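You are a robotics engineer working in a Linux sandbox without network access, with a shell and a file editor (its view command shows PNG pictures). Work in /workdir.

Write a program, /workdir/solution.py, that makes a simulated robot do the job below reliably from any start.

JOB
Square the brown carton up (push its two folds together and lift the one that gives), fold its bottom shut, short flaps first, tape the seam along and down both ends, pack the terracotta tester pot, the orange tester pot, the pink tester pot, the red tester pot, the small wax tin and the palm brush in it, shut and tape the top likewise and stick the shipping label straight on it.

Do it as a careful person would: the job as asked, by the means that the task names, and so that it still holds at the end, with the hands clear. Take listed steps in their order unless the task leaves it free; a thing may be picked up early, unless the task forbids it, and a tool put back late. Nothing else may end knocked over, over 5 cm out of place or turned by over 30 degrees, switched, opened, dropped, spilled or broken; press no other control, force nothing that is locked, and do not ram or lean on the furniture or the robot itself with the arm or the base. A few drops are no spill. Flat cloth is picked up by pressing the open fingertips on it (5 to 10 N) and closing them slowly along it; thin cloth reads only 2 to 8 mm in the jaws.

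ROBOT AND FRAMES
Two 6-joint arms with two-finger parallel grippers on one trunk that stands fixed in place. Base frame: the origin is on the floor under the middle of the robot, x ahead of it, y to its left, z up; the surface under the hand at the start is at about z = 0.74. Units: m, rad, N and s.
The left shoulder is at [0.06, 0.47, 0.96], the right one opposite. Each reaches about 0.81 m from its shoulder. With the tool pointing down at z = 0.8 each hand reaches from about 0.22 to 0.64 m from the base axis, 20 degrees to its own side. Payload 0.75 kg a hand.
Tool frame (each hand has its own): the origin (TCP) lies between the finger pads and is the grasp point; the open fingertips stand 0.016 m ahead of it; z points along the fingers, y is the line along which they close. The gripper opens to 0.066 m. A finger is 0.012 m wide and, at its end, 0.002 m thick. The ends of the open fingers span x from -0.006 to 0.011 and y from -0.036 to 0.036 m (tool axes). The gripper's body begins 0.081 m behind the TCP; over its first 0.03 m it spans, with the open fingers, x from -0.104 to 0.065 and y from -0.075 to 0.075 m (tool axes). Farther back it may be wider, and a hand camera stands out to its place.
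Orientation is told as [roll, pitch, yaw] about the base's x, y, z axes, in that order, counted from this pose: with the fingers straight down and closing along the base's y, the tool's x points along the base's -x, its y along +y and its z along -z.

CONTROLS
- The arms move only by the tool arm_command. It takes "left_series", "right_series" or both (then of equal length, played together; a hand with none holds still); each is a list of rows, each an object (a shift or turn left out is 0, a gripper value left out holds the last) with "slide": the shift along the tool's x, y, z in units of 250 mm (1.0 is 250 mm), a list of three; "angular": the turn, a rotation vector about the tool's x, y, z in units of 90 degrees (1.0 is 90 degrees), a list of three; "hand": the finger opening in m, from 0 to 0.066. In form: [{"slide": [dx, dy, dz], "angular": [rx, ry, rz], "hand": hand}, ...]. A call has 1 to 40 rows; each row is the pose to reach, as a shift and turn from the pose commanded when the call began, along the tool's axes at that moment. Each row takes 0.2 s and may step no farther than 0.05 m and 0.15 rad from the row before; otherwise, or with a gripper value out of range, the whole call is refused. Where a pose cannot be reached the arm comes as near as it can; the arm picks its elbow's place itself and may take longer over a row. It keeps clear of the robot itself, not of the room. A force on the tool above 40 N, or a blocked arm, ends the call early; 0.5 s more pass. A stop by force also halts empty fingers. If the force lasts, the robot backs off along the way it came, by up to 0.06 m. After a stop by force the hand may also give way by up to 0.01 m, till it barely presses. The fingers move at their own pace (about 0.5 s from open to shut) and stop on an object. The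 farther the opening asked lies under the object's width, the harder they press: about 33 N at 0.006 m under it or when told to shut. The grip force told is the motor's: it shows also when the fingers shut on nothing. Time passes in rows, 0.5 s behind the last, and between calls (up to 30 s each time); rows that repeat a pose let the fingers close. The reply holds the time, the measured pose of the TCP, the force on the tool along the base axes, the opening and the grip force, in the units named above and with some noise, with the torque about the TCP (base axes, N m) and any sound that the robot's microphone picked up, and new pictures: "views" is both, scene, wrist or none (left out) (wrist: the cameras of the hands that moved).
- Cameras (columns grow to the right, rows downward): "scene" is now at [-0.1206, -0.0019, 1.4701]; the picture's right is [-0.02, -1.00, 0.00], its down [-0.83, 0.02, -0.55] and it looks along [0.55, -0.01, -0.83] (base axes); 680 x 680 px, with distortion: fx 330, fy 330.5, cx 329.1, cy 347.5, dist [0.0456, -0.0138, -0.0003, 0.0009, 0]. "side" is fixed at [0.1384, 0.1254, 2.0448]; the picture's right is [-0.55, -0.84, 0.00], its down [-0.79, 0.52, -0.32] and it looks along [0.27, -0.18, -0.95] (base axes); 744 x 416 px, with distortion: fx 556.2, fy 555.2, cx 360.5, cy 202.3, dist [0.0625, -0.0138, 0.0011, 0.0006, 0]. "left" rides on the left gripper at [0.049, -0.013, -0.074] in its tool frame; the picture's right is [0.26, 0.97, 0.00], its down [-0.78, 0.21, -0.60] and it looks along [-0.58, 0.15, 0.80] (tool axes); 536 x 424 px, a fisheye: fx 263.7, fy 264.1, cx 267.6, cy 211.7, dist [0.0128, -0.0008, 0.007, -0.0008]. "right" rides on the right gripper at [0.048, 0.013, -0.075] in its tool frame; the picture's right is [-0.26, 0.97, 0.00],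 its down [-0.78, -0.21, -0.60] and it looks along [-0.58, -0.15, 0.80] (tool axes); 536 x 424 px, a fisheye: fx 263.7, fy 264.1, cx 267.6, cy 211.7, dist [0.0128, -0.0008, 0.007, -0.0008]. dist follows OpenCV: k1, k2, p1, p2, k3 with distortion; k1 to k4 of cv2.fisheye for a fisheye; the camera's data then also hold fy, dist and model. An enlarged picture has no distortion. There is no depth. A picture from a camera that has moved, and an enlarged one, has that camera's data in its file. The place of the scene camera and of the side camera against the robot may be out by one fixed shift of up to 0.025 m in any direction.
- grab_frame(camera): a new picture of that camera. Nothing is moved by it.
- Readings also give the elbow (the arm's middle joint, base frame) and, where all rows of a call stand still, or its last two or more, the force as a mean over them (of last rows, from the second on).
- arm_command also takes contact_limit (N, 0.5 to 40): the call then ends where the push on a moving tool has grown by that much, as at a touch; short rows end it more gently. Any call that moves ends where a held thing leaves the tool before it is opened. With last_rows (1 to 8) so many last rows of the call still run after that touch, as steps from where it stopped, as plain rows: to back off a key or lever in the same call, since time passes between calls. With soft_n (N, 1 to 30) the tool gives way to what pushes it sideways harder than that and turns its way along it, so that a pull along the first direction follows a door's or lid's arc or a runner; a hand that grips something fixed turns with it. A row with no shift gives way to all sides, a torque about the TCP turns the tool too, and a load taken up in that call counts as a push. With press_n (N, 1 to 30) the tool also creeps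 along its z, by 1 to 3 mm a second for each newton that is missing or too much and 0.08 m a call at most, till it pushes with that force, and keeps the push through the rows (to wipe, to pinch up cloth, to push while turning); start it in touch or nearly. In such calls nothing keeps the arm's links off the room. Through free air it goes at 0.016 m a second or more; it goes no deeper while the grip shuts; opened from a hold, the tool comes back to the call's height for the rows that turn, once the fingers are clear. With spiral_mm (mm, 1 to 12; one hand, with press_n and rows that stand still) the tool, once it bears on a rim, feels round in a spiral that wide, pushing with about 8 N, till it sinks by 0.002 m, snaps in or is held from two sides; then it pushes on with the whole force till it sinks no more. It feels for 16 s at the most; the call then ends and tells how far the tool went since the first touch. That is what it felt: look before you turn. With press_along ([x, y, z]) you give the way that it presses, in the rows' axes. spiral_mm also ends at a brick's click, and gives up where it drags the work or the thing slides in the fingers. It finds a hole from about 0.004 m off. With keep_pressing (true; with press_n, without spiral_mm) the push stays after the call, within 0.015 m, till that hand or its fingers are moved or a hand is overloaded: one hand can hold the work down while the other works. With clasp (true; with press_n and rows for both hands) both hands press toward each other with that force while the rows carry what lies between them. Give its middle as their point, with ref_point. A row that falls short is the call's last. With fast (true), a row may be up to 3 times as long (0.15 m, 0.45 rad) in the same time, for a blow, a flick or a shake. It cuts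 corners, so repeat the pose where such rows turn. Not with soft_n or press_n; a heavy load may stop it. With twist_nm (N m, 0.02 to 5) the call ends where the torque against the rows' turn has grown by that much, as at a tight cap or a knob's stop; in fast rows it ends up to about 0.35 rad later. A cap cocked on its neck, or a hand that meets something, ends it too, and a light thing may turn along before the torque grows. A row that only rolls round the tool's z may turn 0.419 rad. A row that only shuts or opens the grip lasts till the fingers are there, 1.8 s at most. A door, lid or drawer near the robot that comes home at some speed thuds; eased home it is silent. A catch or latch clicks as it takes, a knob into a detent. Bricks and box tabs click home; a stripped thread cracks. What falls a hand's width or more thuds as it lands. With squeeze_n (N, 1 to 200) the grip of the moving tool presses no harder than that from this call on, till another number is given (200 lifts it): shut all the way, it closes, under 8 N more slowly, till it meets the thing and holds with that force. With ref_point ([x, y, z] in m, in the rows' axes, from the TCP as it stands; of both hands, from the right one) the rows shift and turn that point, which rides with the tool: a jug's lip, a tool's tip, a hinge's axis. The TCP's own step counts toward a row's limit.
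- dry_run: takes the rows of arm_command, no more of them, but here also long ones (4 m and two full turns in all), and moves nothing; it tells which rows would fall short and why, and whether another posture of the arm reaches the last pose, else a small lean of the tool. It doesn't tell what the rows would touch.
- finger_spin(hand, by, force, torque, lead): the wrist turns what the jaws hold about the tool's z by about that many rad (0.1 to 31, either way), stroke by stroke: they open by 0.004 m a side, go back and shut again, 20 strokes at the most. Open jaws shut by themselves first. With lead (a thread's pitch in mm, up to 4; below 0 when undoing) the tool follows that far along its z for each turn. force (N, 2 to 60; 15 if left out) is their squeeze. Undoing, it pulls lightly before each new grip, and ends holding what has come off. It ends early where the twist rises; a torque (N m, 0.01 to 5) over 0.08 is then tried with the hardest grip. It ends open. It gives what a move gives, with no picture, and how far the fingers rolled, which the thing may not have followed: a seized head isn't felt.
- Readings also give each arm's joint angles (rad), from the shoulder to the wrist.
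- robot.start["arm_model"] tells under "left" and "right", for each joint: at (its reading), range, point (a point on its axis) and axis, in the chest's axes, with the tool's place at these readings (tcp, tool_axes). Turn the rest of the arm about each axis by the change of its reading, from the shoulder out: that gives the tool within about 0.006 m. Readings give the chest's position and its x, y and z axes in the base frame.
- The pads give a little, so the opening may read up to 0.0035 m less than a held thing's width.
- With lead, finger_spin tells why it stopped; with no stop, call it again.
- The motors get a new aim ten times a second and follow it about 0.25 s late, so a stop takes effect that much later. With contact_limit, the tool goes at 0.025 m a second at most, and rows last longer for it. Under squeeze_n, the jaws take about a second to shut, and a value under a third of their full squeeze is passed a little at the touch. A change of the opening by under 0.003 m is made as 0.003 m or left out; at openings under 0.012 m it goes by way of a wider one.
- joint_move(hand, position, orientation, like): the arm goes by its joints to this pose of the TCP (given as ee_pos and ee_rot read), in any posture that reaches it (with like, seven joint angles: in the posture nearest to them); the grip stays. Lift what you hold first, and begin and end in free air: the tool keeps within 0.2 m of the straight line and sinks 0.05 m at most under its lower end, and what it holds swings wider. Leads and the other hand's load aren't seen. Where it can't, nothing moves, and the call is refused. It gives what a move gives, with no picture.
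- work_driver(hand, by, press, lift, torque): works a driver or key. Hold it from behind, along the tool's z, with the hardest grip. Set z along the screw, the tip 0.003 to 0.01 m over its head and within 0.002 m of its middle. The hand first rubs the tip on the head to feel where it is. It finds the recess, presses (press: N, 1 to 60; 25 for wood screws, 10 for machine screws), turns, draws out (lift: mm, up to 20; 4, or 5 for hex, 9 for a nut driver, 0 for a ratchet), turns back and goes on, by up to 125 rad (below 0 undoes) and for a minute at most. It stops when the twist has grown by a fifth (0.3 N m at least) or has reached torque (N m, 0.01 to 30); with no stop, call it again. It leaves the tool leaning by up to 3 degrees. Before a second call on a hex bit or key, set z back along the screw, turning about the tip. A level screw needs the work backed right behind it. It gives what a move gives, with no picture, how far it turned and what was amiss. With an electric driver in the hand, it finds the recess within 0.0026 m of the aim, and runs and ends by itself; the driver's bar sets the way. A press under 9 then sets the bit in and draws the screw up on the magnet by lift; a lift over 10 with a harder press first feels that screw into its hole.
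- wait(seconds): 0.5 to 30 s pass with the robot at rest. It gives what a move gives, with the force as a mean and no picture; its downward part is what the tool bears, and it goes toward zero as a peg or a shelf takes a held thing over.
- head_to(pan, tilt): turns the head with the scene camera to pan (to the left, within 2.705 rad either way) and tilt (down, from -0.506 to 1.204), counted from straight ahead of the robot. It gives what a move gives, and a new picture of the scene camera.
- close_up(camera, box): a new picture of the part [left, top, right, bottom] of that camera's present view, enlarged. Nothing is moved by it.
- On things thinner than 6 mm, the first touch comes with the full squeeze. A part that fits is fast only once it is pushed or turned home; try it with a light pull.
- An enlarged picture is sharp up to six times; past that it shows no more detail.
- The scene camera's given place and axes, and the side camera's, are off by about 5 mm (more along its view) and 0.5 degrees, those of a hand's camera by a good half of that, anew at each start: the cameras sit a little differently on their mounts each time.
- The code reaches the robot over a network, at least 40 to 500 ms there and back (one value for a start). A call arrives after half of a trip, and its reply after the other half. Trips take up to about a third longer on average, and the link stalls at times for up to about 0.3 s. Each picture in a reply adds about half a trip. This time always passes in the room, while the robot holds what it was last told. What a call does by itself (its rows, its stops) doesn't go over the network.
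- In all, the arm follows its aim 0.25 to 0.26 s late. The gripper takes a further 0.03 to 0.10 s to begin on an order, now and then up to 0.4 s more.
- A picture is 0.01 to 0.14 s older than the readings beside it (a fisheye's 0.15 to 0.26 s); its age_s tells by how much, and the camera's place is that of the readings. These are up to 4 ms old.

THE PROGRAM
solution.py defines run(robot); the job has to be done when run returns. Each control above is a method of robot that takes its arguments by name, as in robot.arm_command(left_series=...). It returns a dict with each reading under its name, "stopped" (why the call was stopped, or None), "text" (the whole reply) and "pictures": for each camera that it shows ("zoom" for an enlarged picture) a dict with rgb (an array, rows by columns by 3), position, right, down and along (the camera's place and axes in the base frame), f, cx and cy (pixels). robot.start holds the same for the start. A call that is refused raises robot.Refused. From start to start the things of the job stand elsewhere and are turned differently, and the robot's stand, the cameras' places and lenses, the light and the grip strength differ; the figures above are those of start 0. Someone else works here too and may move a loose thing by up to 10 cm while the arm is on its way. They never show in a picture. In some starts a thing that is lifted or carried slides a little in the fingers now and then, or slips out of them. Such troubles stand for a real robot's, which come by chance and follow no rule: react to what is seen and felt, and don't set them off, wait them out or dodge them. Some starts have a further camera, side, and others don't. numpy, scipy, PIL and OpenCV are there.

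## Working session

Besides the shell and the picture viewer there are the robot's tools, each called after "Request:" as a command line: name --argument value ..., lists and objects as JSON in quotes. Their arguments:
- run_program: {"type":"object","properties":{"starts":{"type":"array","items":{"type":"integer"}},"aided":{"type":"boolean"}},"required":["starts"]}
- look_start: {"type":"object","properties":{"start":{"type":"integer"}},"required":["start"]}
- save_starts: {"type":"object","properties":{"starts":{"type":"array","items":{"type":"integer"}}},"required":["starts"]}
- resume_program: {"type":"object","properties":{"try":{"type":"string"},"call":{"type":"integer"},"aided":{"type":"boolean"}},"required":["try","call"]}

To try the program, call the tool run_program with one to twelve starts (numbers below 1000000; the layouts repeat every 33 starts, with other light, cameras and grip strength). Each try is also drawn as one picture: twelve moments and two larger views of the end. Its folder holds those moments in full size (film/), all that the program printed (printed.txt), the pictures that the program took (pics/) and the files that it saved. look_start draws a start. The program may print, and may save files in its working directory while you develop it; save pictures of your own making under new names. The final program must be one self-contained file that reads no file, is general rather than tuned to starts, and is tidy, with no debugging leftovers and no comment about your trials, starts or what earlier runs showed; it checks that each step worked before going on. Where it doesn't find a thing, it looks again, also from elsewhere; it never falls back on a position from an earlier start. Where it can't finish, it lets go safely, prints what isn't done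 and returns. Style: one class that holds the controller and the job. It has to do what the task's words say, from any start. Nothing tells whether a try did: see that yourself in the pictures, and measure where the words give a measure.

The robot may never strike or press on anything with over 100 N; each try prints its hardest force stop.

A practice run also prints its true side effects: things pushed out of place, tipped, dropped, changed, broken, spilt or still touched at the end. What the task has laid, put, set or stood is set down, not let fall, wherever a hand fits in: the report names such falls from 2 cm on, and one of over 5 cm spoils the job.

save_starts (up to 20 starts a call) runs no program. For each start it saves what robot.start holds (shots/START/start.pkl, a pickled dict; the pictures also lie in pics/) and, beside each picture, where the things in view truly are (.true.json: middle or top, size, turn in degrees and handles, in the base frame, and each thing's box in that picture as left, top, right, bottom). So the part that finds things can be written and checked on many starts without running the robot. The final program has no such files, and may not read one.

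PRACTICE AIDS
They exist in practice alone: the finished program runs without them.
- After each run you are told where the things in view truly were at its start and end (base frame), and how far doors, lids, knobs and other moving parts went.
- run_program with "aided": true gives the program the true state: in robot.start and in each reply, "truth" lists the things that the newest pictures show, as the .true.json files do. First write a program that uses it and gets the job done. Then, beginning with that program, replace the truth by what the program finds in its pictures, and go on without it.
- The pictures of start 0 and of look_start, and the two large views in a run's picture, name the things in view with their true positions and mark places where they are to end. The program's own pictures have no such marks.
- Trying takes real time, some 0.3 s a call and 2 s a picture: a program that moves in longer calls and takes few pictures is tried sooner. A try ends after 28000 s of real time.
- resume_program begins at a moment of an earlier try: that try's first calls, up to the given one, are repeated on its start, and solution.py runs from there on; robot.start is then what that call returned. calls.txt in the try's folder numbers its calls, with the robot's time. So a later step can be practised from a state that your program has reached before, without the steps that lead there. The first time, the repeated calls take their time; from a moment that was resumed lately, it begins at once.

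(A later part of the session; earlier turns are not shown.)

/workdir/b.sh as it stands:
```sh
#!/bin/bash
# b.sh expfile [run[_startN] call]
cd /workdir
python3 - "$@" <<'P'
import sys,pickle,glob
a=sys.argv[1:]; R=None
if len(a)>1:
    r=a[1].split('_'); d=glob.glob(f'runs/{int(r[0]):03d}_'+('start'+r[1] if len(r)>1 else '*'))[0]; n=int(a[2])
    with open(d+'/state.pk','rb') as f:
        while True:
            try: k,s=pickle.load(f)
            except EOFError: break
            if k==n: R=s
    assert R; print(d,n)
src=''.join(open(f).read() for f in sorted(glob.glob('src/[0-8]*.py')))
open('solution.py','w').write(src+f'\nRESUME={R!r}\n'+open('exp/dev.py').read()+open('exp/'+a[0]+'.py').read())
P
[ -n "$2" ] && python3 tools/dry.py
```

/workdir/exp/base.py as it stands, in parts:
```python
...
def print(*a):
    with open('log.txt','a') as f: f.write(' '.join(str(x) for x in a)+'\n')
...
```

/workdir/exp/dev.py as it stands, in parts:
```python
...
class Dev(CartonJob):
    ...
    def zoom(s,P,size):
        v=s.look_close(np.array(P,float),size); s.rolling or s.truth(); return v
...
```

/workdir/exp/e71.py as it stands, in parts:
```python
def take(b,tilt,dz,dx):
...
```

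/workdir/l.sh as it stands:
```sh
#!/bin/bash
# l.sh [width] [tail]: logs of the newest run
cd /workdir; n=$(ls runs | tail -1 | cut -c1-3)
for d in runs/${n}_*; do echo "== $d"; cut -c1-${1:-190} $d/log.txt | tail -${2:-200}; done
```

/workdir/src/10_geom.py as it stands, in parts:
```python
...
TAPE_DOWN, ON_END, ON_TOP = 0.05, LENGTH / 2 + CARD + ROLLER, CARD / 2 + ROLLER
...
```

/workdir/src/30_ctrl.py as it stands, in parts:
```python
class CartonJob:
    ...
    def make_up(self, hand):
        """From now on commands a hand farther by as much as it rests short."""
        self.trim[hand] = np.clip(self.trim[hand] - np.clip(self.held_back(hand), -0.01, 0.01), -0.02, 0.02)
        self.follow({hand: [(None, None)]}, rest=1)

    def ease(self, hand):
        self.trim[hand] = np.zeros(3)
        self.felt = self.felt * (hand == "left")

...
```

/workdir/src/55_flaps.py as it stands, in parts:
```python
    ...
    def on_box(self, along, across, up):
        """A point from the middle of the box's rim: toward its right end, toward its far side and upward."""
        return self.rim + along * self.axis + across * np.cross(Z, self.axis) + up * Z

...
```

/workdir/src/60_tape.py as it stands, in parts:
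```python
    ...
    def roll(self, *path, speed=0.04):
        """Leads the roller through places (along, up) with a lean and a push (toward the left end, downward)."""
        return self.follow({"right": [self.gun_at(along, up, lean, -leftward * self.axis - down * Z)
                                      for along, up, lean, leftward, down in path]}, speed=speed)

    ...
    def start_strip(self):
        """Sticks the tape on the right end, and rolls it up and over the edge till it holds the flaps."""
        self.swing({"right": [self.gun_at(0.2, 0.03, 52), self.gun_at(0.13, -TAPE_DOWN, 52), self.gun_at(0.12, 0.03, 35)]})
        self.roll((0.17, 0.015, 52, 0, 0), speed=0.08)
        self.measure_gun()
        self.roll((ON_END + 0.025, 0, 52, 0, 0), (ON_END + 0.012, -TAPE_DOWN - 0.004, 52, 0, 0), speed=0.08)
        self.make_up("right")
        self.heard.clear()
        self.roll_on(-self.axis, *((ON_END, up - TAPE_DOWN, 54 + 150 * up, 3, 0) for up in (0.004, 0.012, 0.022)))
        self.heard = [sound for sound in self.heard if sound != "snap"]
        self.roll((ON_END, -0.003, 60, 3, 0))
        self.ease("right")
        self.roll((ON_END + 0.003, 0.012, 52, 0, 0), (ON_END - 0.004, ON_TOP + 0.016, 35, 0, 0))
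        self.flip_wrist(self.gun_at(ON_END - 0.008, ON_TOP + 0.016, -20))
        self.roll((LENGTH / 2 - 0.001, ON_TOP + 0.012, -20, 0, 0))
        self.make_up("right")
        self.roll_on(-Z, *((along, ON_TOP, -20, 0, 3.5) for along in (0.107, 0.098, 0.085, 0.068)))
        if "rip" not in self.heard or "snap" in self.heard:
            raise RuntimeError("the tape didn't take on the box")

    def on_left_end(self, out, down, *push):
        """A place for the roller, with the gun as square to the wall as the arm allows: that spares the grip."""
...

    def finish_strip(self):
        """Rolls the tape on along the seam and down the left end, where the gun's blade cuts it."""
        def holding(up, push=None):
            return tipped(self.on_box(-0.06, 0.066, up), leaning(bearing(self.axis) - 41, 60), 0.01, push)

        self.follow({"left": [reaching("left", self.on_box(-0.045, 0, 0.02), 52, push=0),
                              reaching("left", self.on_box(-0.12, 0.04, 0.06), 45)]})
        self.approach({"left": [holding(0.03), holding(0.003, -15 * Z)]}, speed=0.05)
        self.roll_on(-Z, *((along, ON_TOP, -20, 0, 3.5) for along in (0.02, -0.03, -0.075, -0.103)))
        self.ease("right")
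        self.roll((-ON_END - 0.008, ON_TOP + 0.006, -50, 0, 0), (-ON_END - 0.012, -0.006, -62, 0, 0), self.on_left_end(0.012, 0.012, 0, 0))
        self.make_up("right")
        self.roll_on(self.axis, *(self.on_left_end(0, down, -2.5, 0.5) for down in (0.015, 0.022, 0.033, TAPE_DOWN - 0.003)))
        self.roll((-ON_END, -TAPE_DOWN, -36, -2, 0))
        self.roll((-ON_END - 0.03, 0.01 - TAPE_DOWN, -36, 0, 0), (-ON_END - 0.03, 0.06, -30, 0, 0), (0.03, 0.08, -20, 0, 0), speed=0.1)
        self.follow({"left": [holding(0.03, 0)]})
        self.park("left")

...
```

View /workdir/tmp/m.png

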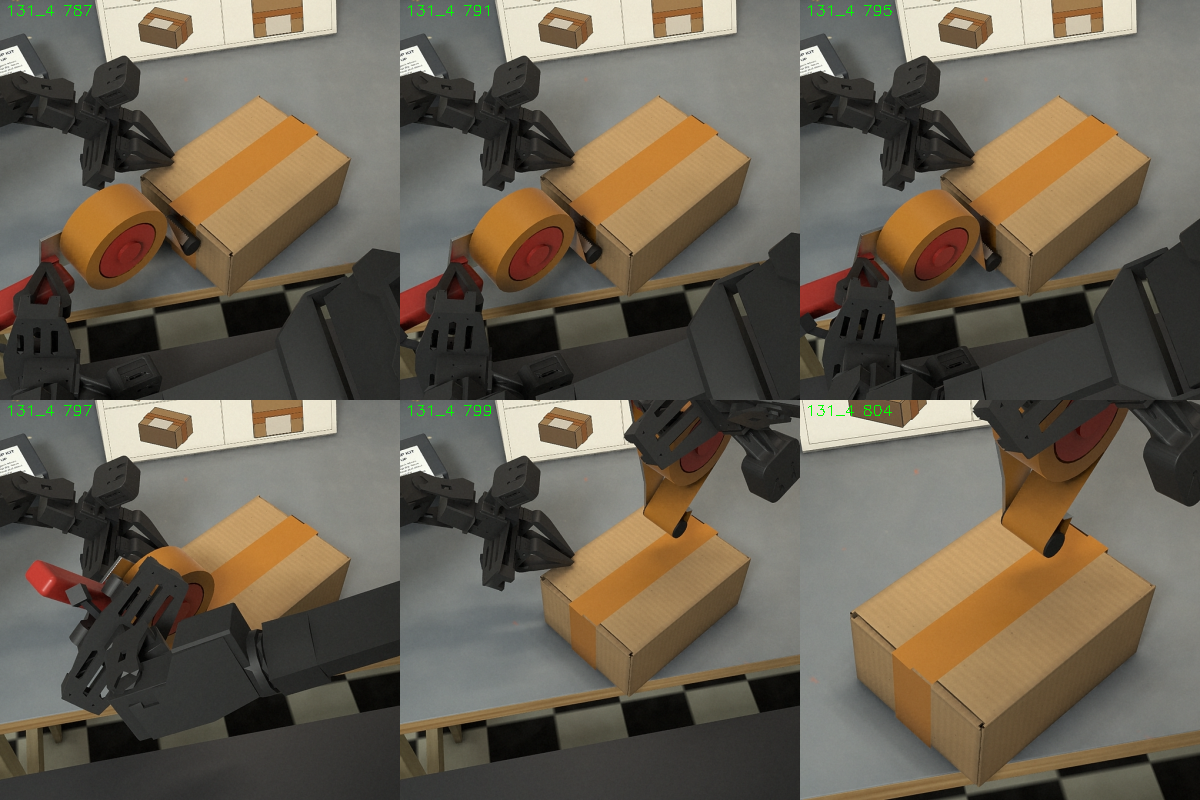

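```bash
cd /workdir && grep -n "^LENGTH\|^ON_\|^GUN\|^TAPE\|^CARD\|^HEIGHT" src/*.py; cat exp/dev.py | head -90; for s in 1 2 3 10 13 5 6 9 12 4; do echo -n "$s: "; grep -h -o "#[0-9]* .*\(rip\|snap\).*" runs/128_start$s/printed.txt | sed 's/  */ /g' | cut -c1-40 | tr '\n' ';'; echo; done
python3 - <<'P'
import cv2,glob,os
f=sorted(glob.glob('/workdir/runs/131_start4/pics/*zoom.png'),key=lambda f:int(os.path.basename(f).split('_')[0]))[-1]
im=cv2.imread(f); h=im.shape[0]; print(im.shape)
c=im[int(.55*h):int(.95*h),int(.1*h):int(.5*h)]
cv2.imwrite('/workdir/tmp/m.png',cv2.resize(c,(600,600),interpolation=cv2.INTER_CUBIC))
P
```

```text
src/10_geom.py:44:LENGTH, WIDTH, HEIGHT, FLAP, CARD, SLOT = 0.22, 0.16, 0.102, 0.08, 0.0034, 0.0074
src/10_geom.py:77:GUN_LEVEL, ROLLER = 0.768, 0.012
src/10_geom.py:78:GUN_ROLL, GUN_GRIP = np.array([[-0.106, 0.06, 0.0], [-0.181, 0.0345, -0.017]])
src/10_geom.py:79:GUN_HELD = np.array([34.0, 0.003, -0.0035, -0.004])
src/10_geom.py:80:TAPE_DOWN, ON_END, ON_TOP = 0.05, LENGTH / 2 + CARD + ROLLER, CARD / 2 + ROLLER

import json, pickle, time
DRY=False
np.set_printoptions(precision=3,suppress=True,linewidth=170)
def log(*a):
    with open('log.txt','a') as f: f.write(' '.join(str(x) for x in a)+'\n')
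def err(a,t): return '' if t is None else 'err %d %d %.1f'%(*mm((a-t)[:2]),wrap(a[2]-t[2],180))
def mm(v): return np.round(np.asarray(v,float)*1000).astype(int)
NAMES={'terracotta tester pot':'terracotta pot','orange tester pot':'orange pot','pink tester pot':'pink pot','red tester pot':'red pot','small wax tin':'wax tin','palm brush':'palm brush'}
_fit=fit; LF=(np.zeros(4),0)
def fit(*a,**k):
    global LF
    LF=_fit(*a,**k); return LF
class Dev(CartonJob):
    SKIP=('swing','roll_on','play','tip_of','robot','now','T','watch','follow','approach','roll')
    watch=None; quiet=True; rolling=False
    def follow(s,*a,**k):
        r=super().follow(*a,**k)
        if s.watch: s.zoom(*s.watch)
        if s.rolling and 'right' in a[0]: roller(s)
        return r
    def __init__(s,robot):
        s.n=0; s.T={}; s.t0=time.time()
        super().__init__(robot)
        if RESUME:
            d=pickle.loads(RESUME); s.__dict__.update(d); s.box=d.get('box',[]); s.errors={c:Errors(*t) for c,t in d['errors'].items()} if 'errors' in d else {c:Errors(d['mounts'][c],d['offsets'].get(c),np.zeros(3)) for c in CAMERAS}; s.gun_home=d.get('gun_home',s.gun); s.gun_away=d.get('gun_away',s.in_hand is not None); s.quiet=True; s.rolling=False; s.t0=time.time(); s.things={n:(p[:2] if len(p)==3 and p[2]==TABLE else p) for n,p in s.things.items()}
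    def dump(s):
        d={k:v for k,v in s.__dict__.items() if k not in s.SKIP}
        d['errors']={c:tuple(e) for c,e in s.errors.items()}
        def strip(v):
            if isinstance(v,dict): return {k:(strip(x) if k!='rgb' else np.zeros(x.shape[:2]+(0,),np.uint8)) for k,x in v.items() if k!='smooth'}
            return v
        with open('state.pk','ab') as f: pickle.dump((s.n,pickle.dumps(strip(d))),f)
    def call(s,name,**a):
        s.dump(); h=len(s.heard)
        r=super().call(name,**a); s.n+=1
        if DRY: s.heard.append('rip')
        if r.get('truth') is not None and r.get('pictures'):
            s.T={t['name'].replace('brown carton ',''):t for t in r['truth']}
            with open('truth.pk','ab') as f: pickle.dump((s.n,s.T),f)
        if name=='arm_command':
            extra=[l[:160] for l in r['text'].split('\n') if not l.startswith(('time_s','left_','right_','chest','head pan','left joints','right joints','stops so','heard'))]
            if any(extra): log(f'   #{s.n}',extra)
        if s.heard[h:] and not s.rolling and (not s.quiet or set(s.heard[h:])-{'rip'}): log(f'   #{s.n} heard',s.heard[h:])
        return r
    def state(s,h):
        p,R=s.pose(h); L=s.now
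        log(f"#{s.n} t={L['time_s']:.0f} {h[0]} tip={p+R@TIP} d={mm(s.held_back(h))} dR={np.round(np.degrees(rotvec(R@s.aim[h][1].T))).astype(int)} F={np.round(L[h+'_force']).astype(int)} o={L[h+'_opening']*1000:.1f} g={L[h+'_grasp_force']:.0f}")
    def play(s,rows,**o):
        super().play(rows,**o)
        if not s.quiet:
            for h in rows: s.state(h)
    def set_joints(s,h):
        j=s.joints(h); t=s.now['time_s']; q=s.q[h]; super().set_joints(h); far=np.abs(j+s.errors[h].joints-q).max()
        if far>.2 or s.now['stopped']: log(f"#{s.n} joints {h[0]} by {far:.2f} in {s.now['time_s']-t:.1f}s",mm(s.held_back(h)),s.now['stopped'] or '')
    def zoom(s,P,size):
        v=s.look_close(np.array(P,float),size); s.rolling or s.truth(); return v
    def truth(s):
        T=s.T
        if T: log(f'  @{s.n}',' | '.join(f"{n} {t.get('centre',t.get('top'))} y{t.get('yaw')} t{t.get('tilt')}" for n,t in T.items() if n in('brown carton','red tape gun')),'|',
            ' '.join(f"{n[0].upper()}{n.split()[1][0]}={t['now']:.0f}" for n,t in sorted(T.items()) if 'now' in t and n.split()[0] in('left','right','front','back')))
    def find_flat(s):
        v=super().find_flat(); t=trueflat(s); log(f'  #{s.n} flat',s.flat,err(s.flat,t)); return v
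    def find_gun(s):
        super().find_gun(); t=truegun(s); log(f'  #{s.n} gun',s.gun,err(s.gun,t))
    def find_label(s):
        super().find_label(); t=s.T.get('shipping label'); log(f'  #{s.n} label',s.label,err(s.label,t and vec(*t['centre'][:2],t['yaw']+90)))
    def look_close(s,*a):
        v=super().look_close(*a); s.TT={**getattr(s,'TT',{}),**{NAMES[k]:t for k,t in s.T.items() if k in NAMES}}; return v
    def find_things(s,*a):
        s.seeks=''
        try: super().find_things(*a)
        finally: log('  seeks',s.seeks)
        log(f'  #{s.n} things',' '.join(f"{n[:3]}{mm(p[:2]).tolist()}"+(f"L{p[2]:.0f}" if len(p)>2 else '')+(f"e{mm(p[:2]-s.TT[n]['centre'][:2]).tolist()}" if n in s.TT else '') for n,p in s.things.items()).replace(', ',','))
    def seek(s,tops,model,others,*a):
        r=super().seek(tops,model,others,*a); s.seeks=getattr(s,'seeks','')[-200:]+' %s%d'%('-' if r[0] is None else 'L' if len(r[0])>2 and a[0]<.2 else '',100*LF[1]); return r
    def lower(s,*a):
        r=super().lower(*a); log(f'  #{s.n} lowered to',mm(r),'at',mm(a[2][:2])); return r
    def fit_box(s,*a):
        r=super().fit_box(*a); s.qs+=' %d/%d'%(100*r[1],100*r[2]); return r
    def find_box(s,*a):
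        s.qs=''
        try: r=super().find_box(*a)
        except RuntimeError: log('  q',s.qs); s.truth(); raise
        log(f'  #{s.n} box',s.rim,round(bearing(s.axis),1),'q%s skew %.1f'%(s.qs,s.skew),*tuple(r),boxerr(s,r.lying)); s.truth(); return r
    def measure_gun(s):
        try: super().measure_gun()
        finally: log('  hold q %.2f'%LF[1],round(LF[0][0],1),mm(LF[0][1:])); roller(s)
    def taped(s,*a):
        r=super().taped(*a); r==1 or log('  taped',round(r,2),a[1] if np.ndim(a[1])==0 else 'top'); return r
1: 
2: 
3: 
10: 
13: 
5: 
6: 
9: 
12: 
4: 
(680, 680, 3)
```

View /workdir/tmp/m.png

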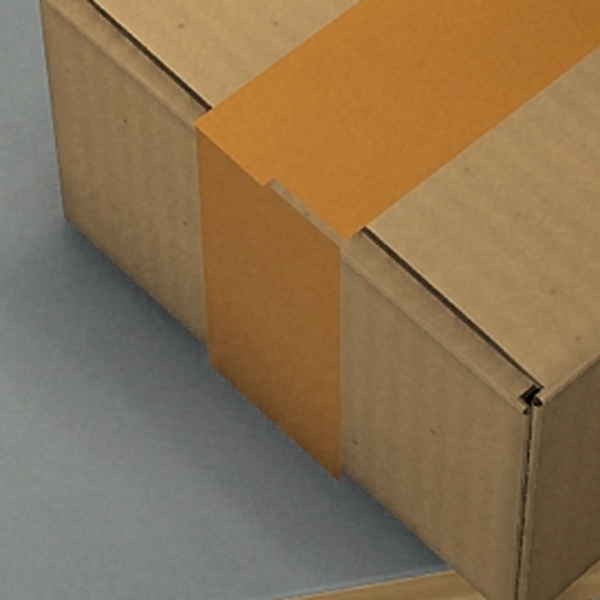

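```bash
cd /workdir && for s in 1 2 3 10 13 5 6 9 12 4; do echo -n "$s: "; grep -h "heard\|> finish_strip" runs/128_start$s/log.txt | sed 's/  */ /g; s/heard//; s/t=.*> finish_strip/FIN/' | tr -d "'," | tr '\n' ';'; echo; done; for r in 129 130; do grep -h "true" runs/${r}_start4/log.txt | cut -c1-140; echo; done
```

```text
1: #240 FIN; #255  [snap];#775 FIN; #790  [snap];
2: #319 FIN; #334  [snap];#847 FIN; #862  [rip snap rip snap];
3: #313 FIN; #328  [snap];#847 FIN; #862  [snap];
10: #402 FIN; #417  [snap];#795 FIN; #810  [snap rip snap];
13: #364 FIN; #379  [snap];#1022 FIN; #1037  [snap];
5: #252 FIN; #267  [snap];#752 FIN; #767  [rip snap rip snap];
6: #225 FIN; #240  [rip snap];#762 FIN; #777  [snap rip snap];
9: #239 FIN; #254  [snap]; #767  [rip snap rip]; #768  [snap rip];#778 FIN; #793  [rip snap];
12: #288 FIN; #303  [snap];#795 FIN; #810  [rip snap];
4: #235 FIN; #250  [snap];#775 FIN; #790  [snap rip snap];#887 FIN; #903  [rip snap];#983 FIN; #997  [snap];
  #783 [22  0 14] true [17 -4 14] ax [0 2] lean -19 rot [-1 -1  0] F [ 4 -6  2] box 2 o21.8
  #785 [-30  -2  14] true [-35  -6  14] ax [-1  2] lean -19 rot [-1 -1  1] F [ 6 -5  2] box 2 o21.8 rip
  #787 [-74   0  15] true [-80  -5  14] ax [0 2] lean -19 rot [-1 -1  0] F [ 6 -6  3] box 2 o21.8 rip
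  #789 [-104    0   15] true [-118  -11    7] ax [0 3] lean -18 rot [-1 -1  0] F [ 6 -4  3] box 2 o21.8 rip
  #791 [-136   -3  -14] true [-140   -6  -21] ax [-1  0] lean -76 rot [0 0 0] F [15 -8  4] box 2 o21.8
  #793 [-139    1  -14] true [-142   -3  -21] ax [0 0] lean -76 rot [0 0 0] F [12 -8  2] box 2 o21.8
  #795 [-122   -1  -18] true [-125   -5  -26] ax [-1  1] lean -75 rot [0 0 0] F [-16   7  -6] box 2 o21.8
  #797 [-121    0  -26] true [-124   -5  -33] ax [-1  1] lean -73 rot [0 0 0] F [-15   6  -8] box 2 o21.8
  #799 [-120   -2  -36] true [-123   -7  -43] ax [-1  1] lean -70 rot [0 0 0] F [-17   8  -8] box 2 o21.8
  #801 [-120   -1  -47] true [-125   -4  -55] ax [0 1] lean -67 rot [ 0  0 -1] F [-16   7  -9] box 2 o21.8
  #803 [-117    3  -45] true [-127   -1  -51] ax [0 1] lean -36 rot [ 0  0 -1] F [-13   7  -7] box 2 o21.8 snap rip snap
  #805 [36  3 83] true [23 -1 80] ax [1 2] lean -19 rot [-2 -1 -2] F [-5  8 -1] box 2 o21.8

  #787 [-121    1  -14] true [-124   -2  -22] ax [-1  1] lean -76 rot [0 0 0] F [-17   9  -8] box 2 o21.8 rip
  #789 [-120   -1  -19] true [-124   -5  -26] ax [0 1] lean -75 rot [0 0 0] F [-18   9  -8] box 2 o21.8
  #791 [-120   -3  -23] true [-124   -7  -31] ax [0 1] lean -73 rot [0 0 0] F [-18   8  -8] box 2 o21.8
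  #793 [-120   -1  -36] true [-123   -5  -43] ax [-1  1] lean -69 rot [0 0 0] F [-17   7  -9] box 2 o21.8
  #795 [-119    0  -47] true [-123   -5  -53] ax [0 1] lean -68 rot [0 0 0] F [-17   7 -10] box 2 o21.8
  #797 [-117    3  -45] true [-128   -1  -51] ax [1 1] lean -36 rot [-1  0 -2] F [-14   7  -7] box 2 o22.1 snap rip snap
  #799 [36  3 83] true [23  0 81] ax [-2  1] lean -18 rot [ 1 -1 -2] F [-5  7 -1] box 2 o22.1
```

```bash
cd /workdir && cat > exp/e90.py <<'E'
def script(b):
    r=b.roll_on
    def roll_on(way,*path):
        b.rolling=True; b.watch=(b.on_box(-.08,0,.0),.5); b.heard.clear(); b.hn=0
        if way[2]!=0: return r(way,*path)
        r(way,*(b.on_left_end(0,k,-3,.5) for k in (.008,.018,.028,.038,.047)))
    b.roll_on=roll_on
    b.finish_strip(); del b.roll_on; b.watch=None; b.rolling=False
    b.zoom(b.rim,.36)
E
./b.sh e90 128_1 240
```

```text
runs/128_start1 240
DRY t=47 ok
```

Request:
resume_program --try "128_start1" --call 240 --aided true

```text
start 1: the program ran to its end; ended at 612 s after 35 calls; force stops 0; side effects: kit gun is still touched; picture: runs/132_start1/film.png
truly, at the start (base frame, m): brown carton middle [0.419, -0.204, 0.742], turned -86.0 degrees; terracotta tester pot middle [0.334, -0.029, 0.766], turned -31.0 degrees; brown carton inside top [0.374, -0.207, 0.823], turned -86.0 degrees; orange tester pot middle [0.353, 0.105, 0.766], turned -20.0 degrees; pink tester pot middle [0.303, 0.196, 0.766], turned -135.0 degrees; red tester pot middle [0.539, 0.071, 0.766], turned 92.0 degrees; small wax tin middle [0.429, 0.147, 0.754], turned 89.0 degrees; palm brush middle [0.451, -0.007, 0.771], turned -180.0 degrees; shipping label middle [0.631, 0.092, 0.815], turned -74.0 degrees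; brown carton left bottom flap middle [0.33, -0.18, 0.748], turned to 0.0 degrees (shut 90.0, open 0.0); brown carton front bottom flap middle [0.328, -0.21, 0.742], turned to 0.0 degrees (shut 90.0, open 0.0); brown carton left wall middle [0.417, -0.174, 0.748], turned to 2.0 degrees (shut 90.0, open 0.0); brown carton back bottom flap middle [0.338, -0.37, 0.751], turned to 0.0 degrees (shut 90.0, open 0.0); brown carton left top flap middle [0.504, -0.168, 0.748], turned to 0.0 degrees (shut 90.0, open 0.0); brown carton front top flap middle [0.51, -0.198, 0.742], turned to 0.0 degrees (shut 90.0, open 0.0); brown carton back wall middle [0.43, -0.364, 0.751], turned to 178.0 degrees (shut 90.0, open 0.0)
truly, at the end (base frame, m): brown carton middle [0.322, -0.228, 0.871], turned -61.0 degrees; terracotta tester pot middle [0.449, 0.07, 0.766], turned -15.0 degrees; brown carton inside top [0.394, -0.188, 0.916], turned -61.0 degrees; orange tester pot middle [0.353, 0.105, 0.766], turned -20.0 degrees; pink tester pot middle [0.303, 0.196, 0.766], turned -135.0 degrees; red tester pot middle [0.539, 0.071, 0.766], turned 92.0 degrees; small wax tin middle [0.429, 0.147, 0.754], turned 89.0 degrees; palm brush middle [0.591, -0.046, 0.771], turned 170.0 degrees; shipping label middle [0.631, 0.092, 0.815], turned -74.0 degrees; red tape gun middle [0.408, -0.214, 1.149], turned -65.0 degrees; brown carton back bottom flap middle [0.432, -0.172, 0.922], turned to 90.3 degrees (shut 90.0, open 0.0); brown carton front bottom flap middle [0.358, -0.208, 0.922], turned to 90.2 degrees (shut 90.0, open 0.0); brown carton left bottom flap middle [0.359, -0.128, 0.918], turned to 90.0 degrees (shut 90.0, open 0.0); brown carton right bottom flap middle [0.431, -0.252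, 0.918], turned to 90.0 degrees (shut 90.0, open 0.0); brown carton back wall middle [0.468, -0.152, 0.871], turned to 91.6 degrees (shut 90.0, open 0.0); brown carton left wall middle [0.341, -0.092, 0.871], turned to 88.4 degrees (shut 90.0, open 0.0)
truly, parts that move: brown carton left bottom flap turns from 90 (shut) to 0 (open) degrees: 0 at the start, 0 to 103.3 on the way, 90 at the end; brown carton front bottom flap turns from 90 (shut) to 0 (open) degrees: 0 at the start, 0 to 90.3 on the way, 90.2 at the end; brown carton left wall turns from 90 (shut) to 0 (open) degrees: 2 at the start, 2 to 134.5 on the way, 88.4 at the end; brown carton back bottom flap turns from 90 (shut) to 0 (open) degrees: 0 at the start, 0 to 90.3 on the way, 90.3 at the end; brown carton left top flap turns from 90 (shut) to 0 (open) degrees: 0 at the start, 0 to 0.4 on the way, 0.3 at the end; brown carton front top flap turns from 90 (shut) to 0 (open) degrees: 0 at the start, -3.5 to 0.4 on the way, -1.7 at the end; brown carton back wall turns from 90 (shut) to 0 (open) degrees: 178 at the start, 45.5 to 178 on the way, 91.6 at the end; brown carton back top flap turns from 90 (shut) to 0 (open) degrees: 0 at the start, 0 to 4.3 on the way, 2 at the end
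```

```bash
cd /workdir && ./l.sh 130 20; cat src/40_look.py | sed -n 1,214p
```

```text
== runs/132_start1
#240 t=553 real=0 > finish_strip
  #246 [20  0 12] true [19  2 13] ax [0 0] lean -19 rot [0 1 1] F [ 5 -4 -1] box 0 o21.8 rip
  #248 [-30  -2  12] true [-30   0  13] ax [-2  0] lean -19 rot [2 1 1] F [ 5 -4  0] box 0 o21.8 rip rip
  #250 [-76  -2  12] true [-76  -1  13] ax [0 1] lean -19 rot [0 1 1] F [ 6 -4  0] box 0 o21.8 rip
  #252 [-101    0   12] true [-101    1   13] ax [0 1] lean -19 rot [0 1 1] F [ 5 -4  1] box 0 o21.8 rip
  #254 [-138   -4  -19] true [-142   -4  -23] ax [-1  0] lean -75 rot [ 1  0 -1] F [17 -9 -3] box 0 o21.8
  #256 [-136    1  -12] true [-141    0  -16] ax [-1  0] lean -75 rot [ 1  0 -1] F [15 -9 -3] box 0 o21.8
  leans [-76, -76, -76, -76, -76]
  leans [-76, -76, -76, -76, -76]
  #258 [-118    4   -9] true [-124    0  -18] ax [-3  0] lean -74 rot [ 1 -1 -2] F [-21  10  -6] box 1 o22.1 rip
  #260 [-114    0  -22] true [-125   -3  -37] ax [-2  0] lean -72 rot [ 1 -1 -5] F [-5  0 -3] box 2 o22.4 rip
  #262 [-114    0  -26] true [-125   -4  -43] ax [-2  0] lean -71 rot [ 1 -1 -5] F [-7  2 -2] box 2 o22.7 rip
  #264 [-113    0  -35] true [-124   -4  -52] ax [-2  0] lean -71 rot [ 1 -1 -5] F [-4  0  0] box 2 o22.7
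  #266 [-113   -2  -47] true [-123   -5  -63] ax [-3  0] lean -71 rot [ 1 -1 -5] F [-5  0  0] box 2 o22.7
  #268 [-104    6  -42] true [-128    2  -52] ax [-2  0] lean -32 rot [ 2 -1 -6] F [-10   7  -4] box 2 o23.0 snap
  #270 [39  1 80] true [14 -2 78] ax [-1  1] lean -14 rot [ 0  0 -6] F [-4  7 -1] box 2 o23.0
  @275 brown carton [0.322, -0.228, 0.871] y-61.0 t90 | red tape gun [0.408, -0.214, 1.149] y-65.0 t89 | Bb=90 Bw=92 Fb=90 Lb=90 L
end #275 t=612 real=70

    # ------------------------------------------------------------------ looking

    def view_of(self, camera, picture):
        view = dict(picture, camera=camera, q=self.joints(camera) if camera in HANDS else None, table=self.tables.get(camera))
        return set_place(view, self.errors)

    def look(self, camera):
        return self.view_of(camera, self.call("grab_frame", camera=camera)["pictures"][camera])

    def look_close(self, point, size):
        """An enlarged scene picture, about size wide at the point."""
        lens = set_place(self.lens, self.errors)
        middle, half = project(lens, point), lens["f"] * size / 2 / ((point - lens["p"]) @ lens["R"][:, 2])
        box = np.clip(np.r_[middle - half, middle + half], 0, lens["rgb"].shape[0]).astype(int)
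        return self.view_of("scene", self.call("close_up", camera="scene", box=box.tolist())["pictures"]["zoom"])

    def turn_head(self, pan, tilt):
        self.lens = self.view_of("scene", self.call("head_to", pan=pan, tilt=tilt)["pictures"]["scene"])
        self.lens["table"] = self.tables.setdefault("scene", table_colour(self.lens))
        return self.lens

    def park(self, *hands, over=()):
        self.swing({hand: [PARKED[hand]] for hand in hands or HANDS}, OPEN, over=over)

    def survey_poses(self, hand, middle, count):
        """Poses, as unlike each other as can be, from which the hand's camera sees the flat carton."""
        found = []
        for toward, tilt, roll in itertools.product(range(0, 360, 20), (5, 20, 35, 50), range(0, 360, 20)):
            sight = slant(heading(toward), tilt)
            R = frame(sight, heading(roll)) @ turn(Y, 22)
            p = middle - 0.36 * sight - R @ HAND_CAMERA
            wrist = p - WRIST_TO_TCP * R[:, 2]
            q = (postures(hand, p, R) + [None])[0]
            if p[2] > 0.88 and 0.25 < p[0] < 0.56 and 0.18 < wrist[0] < 0.56 and joint_margin(q) > 0.25 and q[4] > 0.37:
                if abs(q[3]) < 1.3 and abs(q[5]) < 2.2 and abs(wrist[1] + SHOULDER[hand][1]) > 0.3:
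                    found.append((q * [2, 2, 2, 1, 1.5, 0.7], (p, R)))
        spots = np.array([spot for spot, _ in found])
        chosen = [int(np.linalg.norm(spots - spots.mean(axis=0), axis=1).argmin())]
        while len(chosen) < count:
            chosen.append(int(np.linalg.norm(spots[:, None] - spots[chosen], axis=2).min(axis=1).argmax()))
        return [found[k][1] for k in sorted(chosen, key=lambda k: spots[k][5])]

    def survey(self):
        """Finds the flat carton and calibrates the arms and the cameras on it."""
        self.park()
        for pan, tilt in ((HEAD_PAN, HEAD_TILT), (0.2, 1.0), (-0.6, 0.9)):
            self.flat = find_flat(self.turn_head(pan, tilt), self.arms())
            if self.flat is not None:
                break
        else:
            raise RuntimeError("the flat carton is not to be seen")
        if pan != HEAD_PAN:
            self.turn_head(HEAD_PAN, HEAD_TILT)
        views = [self.find_flat()]
        place = self.flat
        for hand in HANDS:
            for goal in self.survey_poses(hand, level_of(place, TABLE), 6):
                self.swing({hand: [goal]})
                views.append(self.look(hand))
            self.tables[hand] = np.median([table_colour(view) for view in views[-6:]], axis=0)
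            self.park(hand)
        self.check_flat()
        self.flat, errors = calibrate([dict(view, table=table_colour(view)) for view in views], place)
        for hand in HANDS:
            self.q[hand] = self.q[hand] + errors[hand].joints - self.errors[hand].joints
        self.errors = errors
        self.aim = {hand: self.pose_at(hand, self.q[hand]) for hand in HANDS}

    # ------------------------------------------------------------------ finding things

    def arms(self):
        return [part for hand in HANDS for part in arm_parts(hand, self.joints(hand) + self.errors[hand].joints, self.opening(hand))]

    def hiding(self):
        """What hides parts of the table."""
        return self.arms() + self.box

    def find_flat(self):
        for size in (0.62, 1.3):
            view = self.look_close(level_of(self.flat, TABLE), size)
            place = find_flat(view, self.arms())
            if place is not None:
                self.flat = place
                return view
        raise RuntimeError("the flat carton is not to be seen")

    def check_flat(self):
        before = self.flat
        self.find_flat()
        if np.abs((self.flat - before) * (1, 1, 0.003)).max() > 0.004:
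            raise RuntimeError("the flat carton was moved")

    def table_views(self, z):
        """Top views, at a level, of the table's left and right parts."""
        return [top_view(self.look_close(middle, 0.8), middle, 0.7, 0.002, self.hiding()) for middle in (vec(0.5, 0.08, z), vec(0.5, -0.5, z))]

    def searches(self, z, *hands):
        """Top views of the table: first the scene camera's, then one by one those from the hands' cameras."""
        yield self.table_views(z)
        for hand, place in LOOKOUTS:
            if hand in hands:
                middle = level_of(place, z)
                self.swing({hand: [looking(middle, bearing(middle - SHOULDER[hand]), 25, 0.33)]}, OPEN, over=self.hurdles())
                view = self.look(hand)
                self.park(hand, over=self.hurdles())
                yield [top_view(view, middle, 0.5, 0.002, self.box)]

    def seek(self, tops, model, others, size, least=0.45):
        """Looks closely at the likeliest places of a model on the table till it fits at one, which is struck off. Gives the fit and its view."""
        def likeliest(top):
            return search(top, model, [np.r_[top["grid"].mean(axis=(0, 1))[:2], other] for other in others], True)

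        def without(top, place):
            free = sum(painted(top, model(place)).values()) == 0
            return dict(top, seen={colour: seen * free for colour, seen in top["seen"].items()})

        view, left = tops[0]["view"], tops
        for _ in range(4):
            score, guess = max(map(likeliest, left), key=lambda entry: entry[0])
            if score + 0.1 < least:
                break
            middle = level_of(guess, tops[0]["grid"][0, 0, 2])
            source = (view, self.box) if view["camera"] in HANDS else (self.look_close(middle, max(1.2 * size, 0.3)), self.hiding())
            close = top_view(source[0], middle, size, size / 300, source[1])
            found, quality = fit([close], model, guess, (0.01, 0.01, 1.8 / size)[:len(guess)])
            if quality > least:
                tops[:] = [without(top, found) for top in tops]
                return found, close
            left = [without(top, guess) for top in left]
        return None, None

    def find_fixture(self, name, hand, level, *sought):
        for tops in self.searches(level, hand):
            found = self.seek(tops, *sought)[0]
            if found is not None:
                return found
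        raise RuntimeError(f"the {name} is not to be seen")

    def find_gun(self):
        self.gun = self.find_fixture("tape gun", "right", GUN_LEVEL, lambda x: gun_parts(*gun_pose(x)), range(-180, 180, 10), 0.42)

    def find_label(self):
        self.label = self.find_fixture("label", "left", LABEL_LEVEL, feeder_parts, range(-80, 91, 10), 0.26, 0.55)

    def spot_thing(self, tops, name, missing):
        """Notes a thing like the named one that shows in top views, standing or lying, and strikes it off the missing ones."""
        def model(place):
            return thing_parts(name, place, tops[0]["view"]["p"])

        place, top = self.seek(tops, model, [()] + list(range(0, 360, 30)) * self.upset, 0.14)
        if place is not None:
            if name in PAINTS:
                paint = np.median(top["tones"][painted(top, model(place))["paint"] * top["seen"]["paint"] > 0], axis=0)
                name = min(set(missing) & set(PAINTS), key=lambda name: np.linalg.norm(paint[1:] - PAINTS[name]))
            missing.remove(name)
            self.things[name] = place

    def find_things(self):
        """Finds the things that are still to be packed; one that the box hides is taken to be where it was last seen."""
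        missing = [name for name in THINGS if name not in self.packed]
        for tops in self.searches(TABLE + 0.04, *HANDS):
            for name in list(missing):
                self.spot_thing(tops, name, missing)
            if set(missing) <= set(self.things):
                return
        name = next(name for name in missing if name not in self.things)
        if name != self.slipped:
            self.upset = True
            raise RuntimeError(f"the {name} is not to be seen")
        print(f"The {name} slipped into the box.")
        self.packed.append(name)

    def confirm(self, hand, name, model, guess, level, size):
        """Fits a model anew to the picture of a hand that is over it."""
        top = top_view(self.look(hand), level_of(guess, level), size, size / 330)
        place, quality = fit([top], model, guess, (0.01, 0.01, 1.6 / size)[:len(guess)], (12, 8, 6, 4, 3, 2))
        if quality < 0.35 or np.linalg.norm((place - guess)[:2]) > 0.015:
            raise RuntimeError(f"the {name} is not where it was")
        return place

    def fit_box(self, shape, size):
        """Fits the box in a shape near where it was, or searches a picture that is over 0.5 m wide for it first."""
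        height = WIDTH / 2 + CARD if shape.lying else HEIGHT / 2 + (FLAP if shape.lower == 0 else 0.001)

        def pose(x):
            return level_of(x, TABLE + height * cos(x[3] * shape.lying)), turn(Z, x[2]) @ turn(X, 90 * shape.lying)

        def model(x):
            return placed(carton_parts(x[3], x[4:], [shape.lower] * 4), *pose(x))

        middle = level_of(self.rim, TABLE + 1.4 * height)
        hidden, guess = self.arms() + gun_parts(*gun_pose(self.gun)), np.r_[middle[:2], bearing(self.axis), 0, shape.upper * 2]
        view = self.look_close(middle, size)
        if size > 0.5:
            turns = [guess + yaw * np.eye(8)[2] for yaw in range(-48, 49, 6)]
            guess = search(top_view(view, middle, size, 0.004, hidden), model, turns)[1]
        top = top_view(view, level_of(guess, middle[2]), 0.5, 0.0012, hidden)
        x, quality = fit([top], model, guess, [0.02, 0.02, 10, 15 if shape.lying else 3] + [1 if angle == 90 else 8 for angle in shape.upper * 2],
                         (16, 12, 8, 8, 6, 4, 4, 3, 2, 2))
        rim = level_of(x, TABLE + height + (not shape.lying) * HEIGHT / 2)
        quality -= max(abs(x[6] - shape.upper[0]) - 25, 0) / 100
        return Found(shape, quality, shape_doubt(top, shape, *pose(x)), rim, heading(x[2]), x[3], model(x))

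    def find_box(self, *shapes):
        """Finds the box; gives the first shape where that fits well in the expected place, else the one that fits best."""
        found = self.fit_box(shapes[0], 0.5)
        if found.quality < 0.8 or np.linalg.norm((found.rim - self.rim)[:2]) > 0.025 or found.axis @ self.axis < cos(10):
            found = max([found] + [self.fit_box(shape, 0.8) for shape in shapes],
                        key=lambda entry: entry.quality - 2 * entry.doubt * (len(shapes) > 1))
        if found.quality < 0.7:
            raise RuntimeError("the carton isn't as it should be")
        self.rim, self.axis, self.skew, self.box = found.rim, found.axis, found.skew, found.parts
        return found.shape
```

```bash
cd /workdir && python3 - <<'P'
import cv2,glob,os,numpy as np
out=[]
for r in ('129_start4','130_start4','131_start4','132_start1'):
    f=sorted(glob.glob(f'/workdir/runs/{r}/pics/*zoom.png'),key=lambda f:int(os.path.basename(f).split('_')[0]))[-1]
    im=cv2.imread(f); h=im.shape[0]
    c=im[int(.5*h):int(.98*h),int(.05*h):int(.53*h)]
    out.append(cv2.resize(c,(330,330),interpolation=cv2.INTER_AREA))
cv2.imwrite('/workdir/tmp/m.png',np.hstack(out))
P
```

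```text
(no output)
```

View /workdir/tmp/m.png

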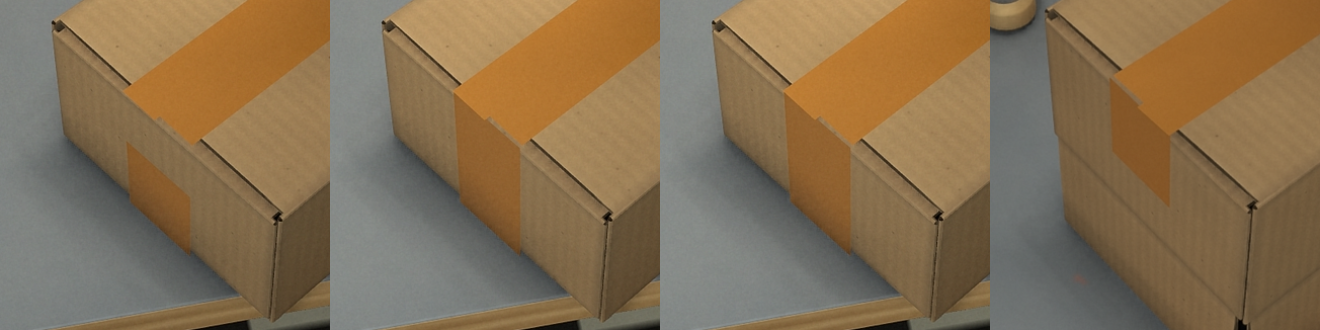

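```bash
cd /workdir && cat > tmp/e.py <<'E'
from tools.ed import *
sub('src/60_tape.py','''    def finish_strip(self):
''','''    def turn_corner(self):
        """Presses the tape on the left end just under its edge, and once more higher up where it doesn't take."""
        self.ease("right")
        self.roll((-ON_END - 0.008, ON_TOP + 0.006, -50, 0, 0), (-ON_END - 0.012, 0, -62, 0, 0))
        for first in (0.003, -0.005):
            self.roll(self.on_left_end(0.012, first + 0.002, 0, 0))
            self.make_up("right")
            self.heard.clear()
            self.roll_on(self.axis, *(self.on_left_end(0, down, -3, 0.5) for down in np.arange(first, 0.02, 0.008)))
            if "rip" in self.heard:
                return
            self.roll(self.on_left_end(0.012, 0.019, 0, 0))
            self.ease("right")

    def finish_strip(self):
''','''        self.ease("right")
        self.roll((-ON_END - 0.008, ON_TOP + 0.006, -50, 0, 0), (-ON_END - 0.012, -0.006, -62, 0, 0), self.on_left_end(0.012, 0.012, 0, 0))
        self.make_up("right")
        self.roll_on(self.axis, *(self.on_left_end(0, down, -2.5, 0.5) for down in (0.015, 0.022, 0.033, TAPE_DOWN - 0.003)))
''','''        self.turn_corner()
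        self.roll_on(self.axis, *(self.on_left_end(0, down, -3, 0.5) for down in (0.027, 0.036, TAPE_DOWN - 0.005)))
''')
E
./py tmp/e.py; cat > exp/e90.py <<'E'
def script(b):
    r=b.turn_corner
    def tc():
        b.rolling=True; b.watch=(b.on_box(-.08,0,.0),.5); b.heard.clear(); b.hn=0
        r()
    b.turn_corner=tc
    b.finish_strip(); del b.turn_corner; b.watch=None; b.rolling=False
    b.zoom(b.rim,.36)
E
sed -i "s/SKIP=('swing',/SKIP=('turn_corner','swing',/" exp/dev.py; grep -n "def roller" -A14 exp/dev.py | cut -c1-220; ./b.sh e90 128_1 775
```

```text
146:def roller(b):
147-    p,R=b.pose('right'); G=R@b.in_hand[1].T; r=p-G@b.in_hand[0]
148-    A=np.array([b.axis,np.cross(Z,b.axis),Z]); t=b.T.get('red tape gun'); s=''
149-    if t and t.get('handles'):
150-        def res(v):
151-            H=G@Rotation.from_rotvec(v).as_matrix()
152-            return np.r_[(H@vec(-.0935,-.018,0)-(vec(*t['handles'][0])-t['centre']))/.0005,(np.degrees(np.arccos(H[2,2]))-t['tilt'])/.3,wrap(bearing(H[:,0])-t['yaw'])*np.hypot(*H[:2,0])/.3,v/.2]
153-        H=G@Rotation.from_rotvec(least_squares(res,np.zeros(3)).x).as_matrix(); tr=t["centre"]+H@vec(.142,-.050,0); b.true_hand=(H.T@(p-tr),H.T@R)
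154-        s=f"true {mm(A@(tr-b.rim))} ax {np.round(np.degrees((A@H[:,2])[[0,2]])).astype(int)} lean {np.degrees(np.arctan2(-(A@H)[0,0],-(A@H)[2,0])):.0f} rot {np.round(np.degrees(rotvec(G.T@H))).astype(int)}"
155-    F=[v for k,v in b.T.items() if k.endswith(' flap') and abs(v['pivot'][2]-b.rim[2])<.02]
156-    e=[mm((vec(*v['pivot'])-b.rim)@b.axis-np.sign((vec(*v['pivot'])-b.rim)@b.axis)*SHORT_HINGE*(abs(vec(*v['axis'])@b.axis)<.5)) for v in F]
157-    log(f'  #{b.n}',mm(A@(r-b.rim)),s,'F',np.round(A@b.now['right_force']).astype(int),'box',e and int(np.mean(e)),'o%.1f'%(b.opening('right')*1e3),*b.heard[getattr(b,'hn',0):]); b.hn=len(b.heard)
158-def fixgun(b):
159-    b.zoom(b.on_box(.08,0,.04),.6); roller(b); b.in_hand=b.true_hand; b.contact['right']=-b.in_hand[1].T@b.in_hand[0]
160-def truethings(b):
runs/128_start1 775
DRY t=48 ok
```

Request:
resume_program --try "128_start1" --call 775 --aided true

```text
start 1: the program ran to its end; ended at 1551 s after 35 calls; force stops 0; side effects: kit gun is still touched; picture: runs/133_start1/film.png
truly, at the start (base frame, m): brown carton middle [0.419, -0.204, 0.742], turned -86.0 degrees; terracotta tester pot middle [0.334, -0.029, 0.766], turned -31.0 degrees; brown carton inside top [0.374, -0.207, 0.823], turned -86.0 degrees; orange tester pot middle [0.353, 0.105, 0.766], turned -20.0 degrees; pink tester pot middle [0.303, 0.196, 0.766], turned -135.0 degrees; red tester pot middle [0.539, 0.071, 0.766], turned 92.0 degrees; small wax tin middle [0.429, 0.147, 0.754], turned 89.0 degrees; palm brush middle [0.451, -0.007, 0.771], turned -180.0 degrees; shipping label middle [0.631, 0.092, 0.815], turned -74.0 degrees; brown carton left bottom flap middle [0.33, -0.18, 0.748], turned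 to 0.0 degrees (shut 90.0, open 0.0); brown carton front bottom flap middle [0.328, -0.21, 0.742], turned to 0.0 degrees (shut 90.0, open 0.0); brown carton left wall middle [0.417, -0.174, 0.748], turned to 2.0 degrees (shut 90.0, open 0.0); brown carton back bottom flap middle [0.338, -0.37, 0.751], turned to 0.0 degrees (shut 90.0, open 0.0); brown carton left top flap middle [0.504, -0.168, 0.748], turned to 0.0 degrees (shut 90.0, open 0.0); brown carton front top flap middle [0.51, -0.198, 0.742], turned to 0.0 degrees (shut 90.0, open 0.0); brown carton back wall middle [0.43, -0.364, 0.751], turned to 178.0 degrees (shut 90.0, open 0.0)
truly, at the end (base frame, m): brown carton middle [0.466, -0.148, 0.792], turned -60.0 degrees; terracotta tester pot middle [0.441, -0.175, 0.77], turned -50.0 degrees; orange tester pot middle [0.356, -0.223, 0.77], turned 121.0 degrees; red tester pot middle [0.395, -0.27, 0.773], turned -113.0 degrees; small wax tin middle [0.398, -0.111, 0.761], turned 102.0 degrees; palm brush middle [0.332, -0.159, 0.778], turned -52.0 degrees; shipping label middle [0.631, 0.092, 0.815], turned -74.0 degrees; red tape gun middle [0.393, -0.215, 1.051], turned -74.0 degrees; brown carton back top flap middle [0.362, -0.213, 0.843], turned to 90.2 degrees (shut 90.0, open 0.0); brown carton front top flap middle [0.431, -0.168, 0.843], turned to 90.3 degrees (shut 90.0, open 0.0); brown carton left top flap middle [0.362, -0.128, 0.839], turned to 90.0 degrees (shut 90.0, open 0.0); brown carton right top flap middle [0.431, -0.253, 0.839], turned to 90.0 degrees (shut 90.0, open 0.0); brown carton back wall middle [0.327, -0.233, 0.792], turned to 91.6 degrees (shut 90.0, open 0.0); brown carton left wall middle [0.341, -0.094, 0.792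], turned to 88.4 degrees (shut 90.0, open 0.0); brown carton right wall middle [0.452, -0.288, 0.792], turned to 88.4 degrees (shut 90.0, open 0.0); brown carton left bottom flap middle [0.362, -0.128, 0.745], turned to 89.7 degrees (shut 90.0, open 0.0)
truly, parts that move: brown carton left bottom flap turns from 90 (shut) to 0 (open) degrees: 0 at the start, 0 to 90 on the way, 89.7 at the end; brown carton front bottom flap turns from 90 (shut) to 0 (open) degrees: 0 at the start, 0 to 90.3 on the way, 90 at the end; brown carton left wall turns from 90 (shut) to 0 (open) degrees: 2 at the start, 2 to 88.4 on the way, 88.4 at the end; brown carton back bottom flap turns from 90 (shut) to 0 (open) degrees: 0 at the start, 0 to 90.3 on the way, 90 at the end; brown carton left top flap turns from 90 (shut) to 0 (open) degrees: 0 at the start, 0 to 101.7 on the way, 90 at the end; brown carton front top flap turns from 90 (shut) to 0 (open) degrees: 0 at the start, -0.6 to 90.3 on the way, 90.3 at the end; brown carton back wall turns from 90 (shut) to 0 (open) degrees: 178 at the start, 91.6 to 178 on the way, 91.6 at the end; brown carton right bottom flap turns from 90 (shut) to 0 (open) degrees: 90 at the start, 89.7 to 90 on the way, 89.7 at the end
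```

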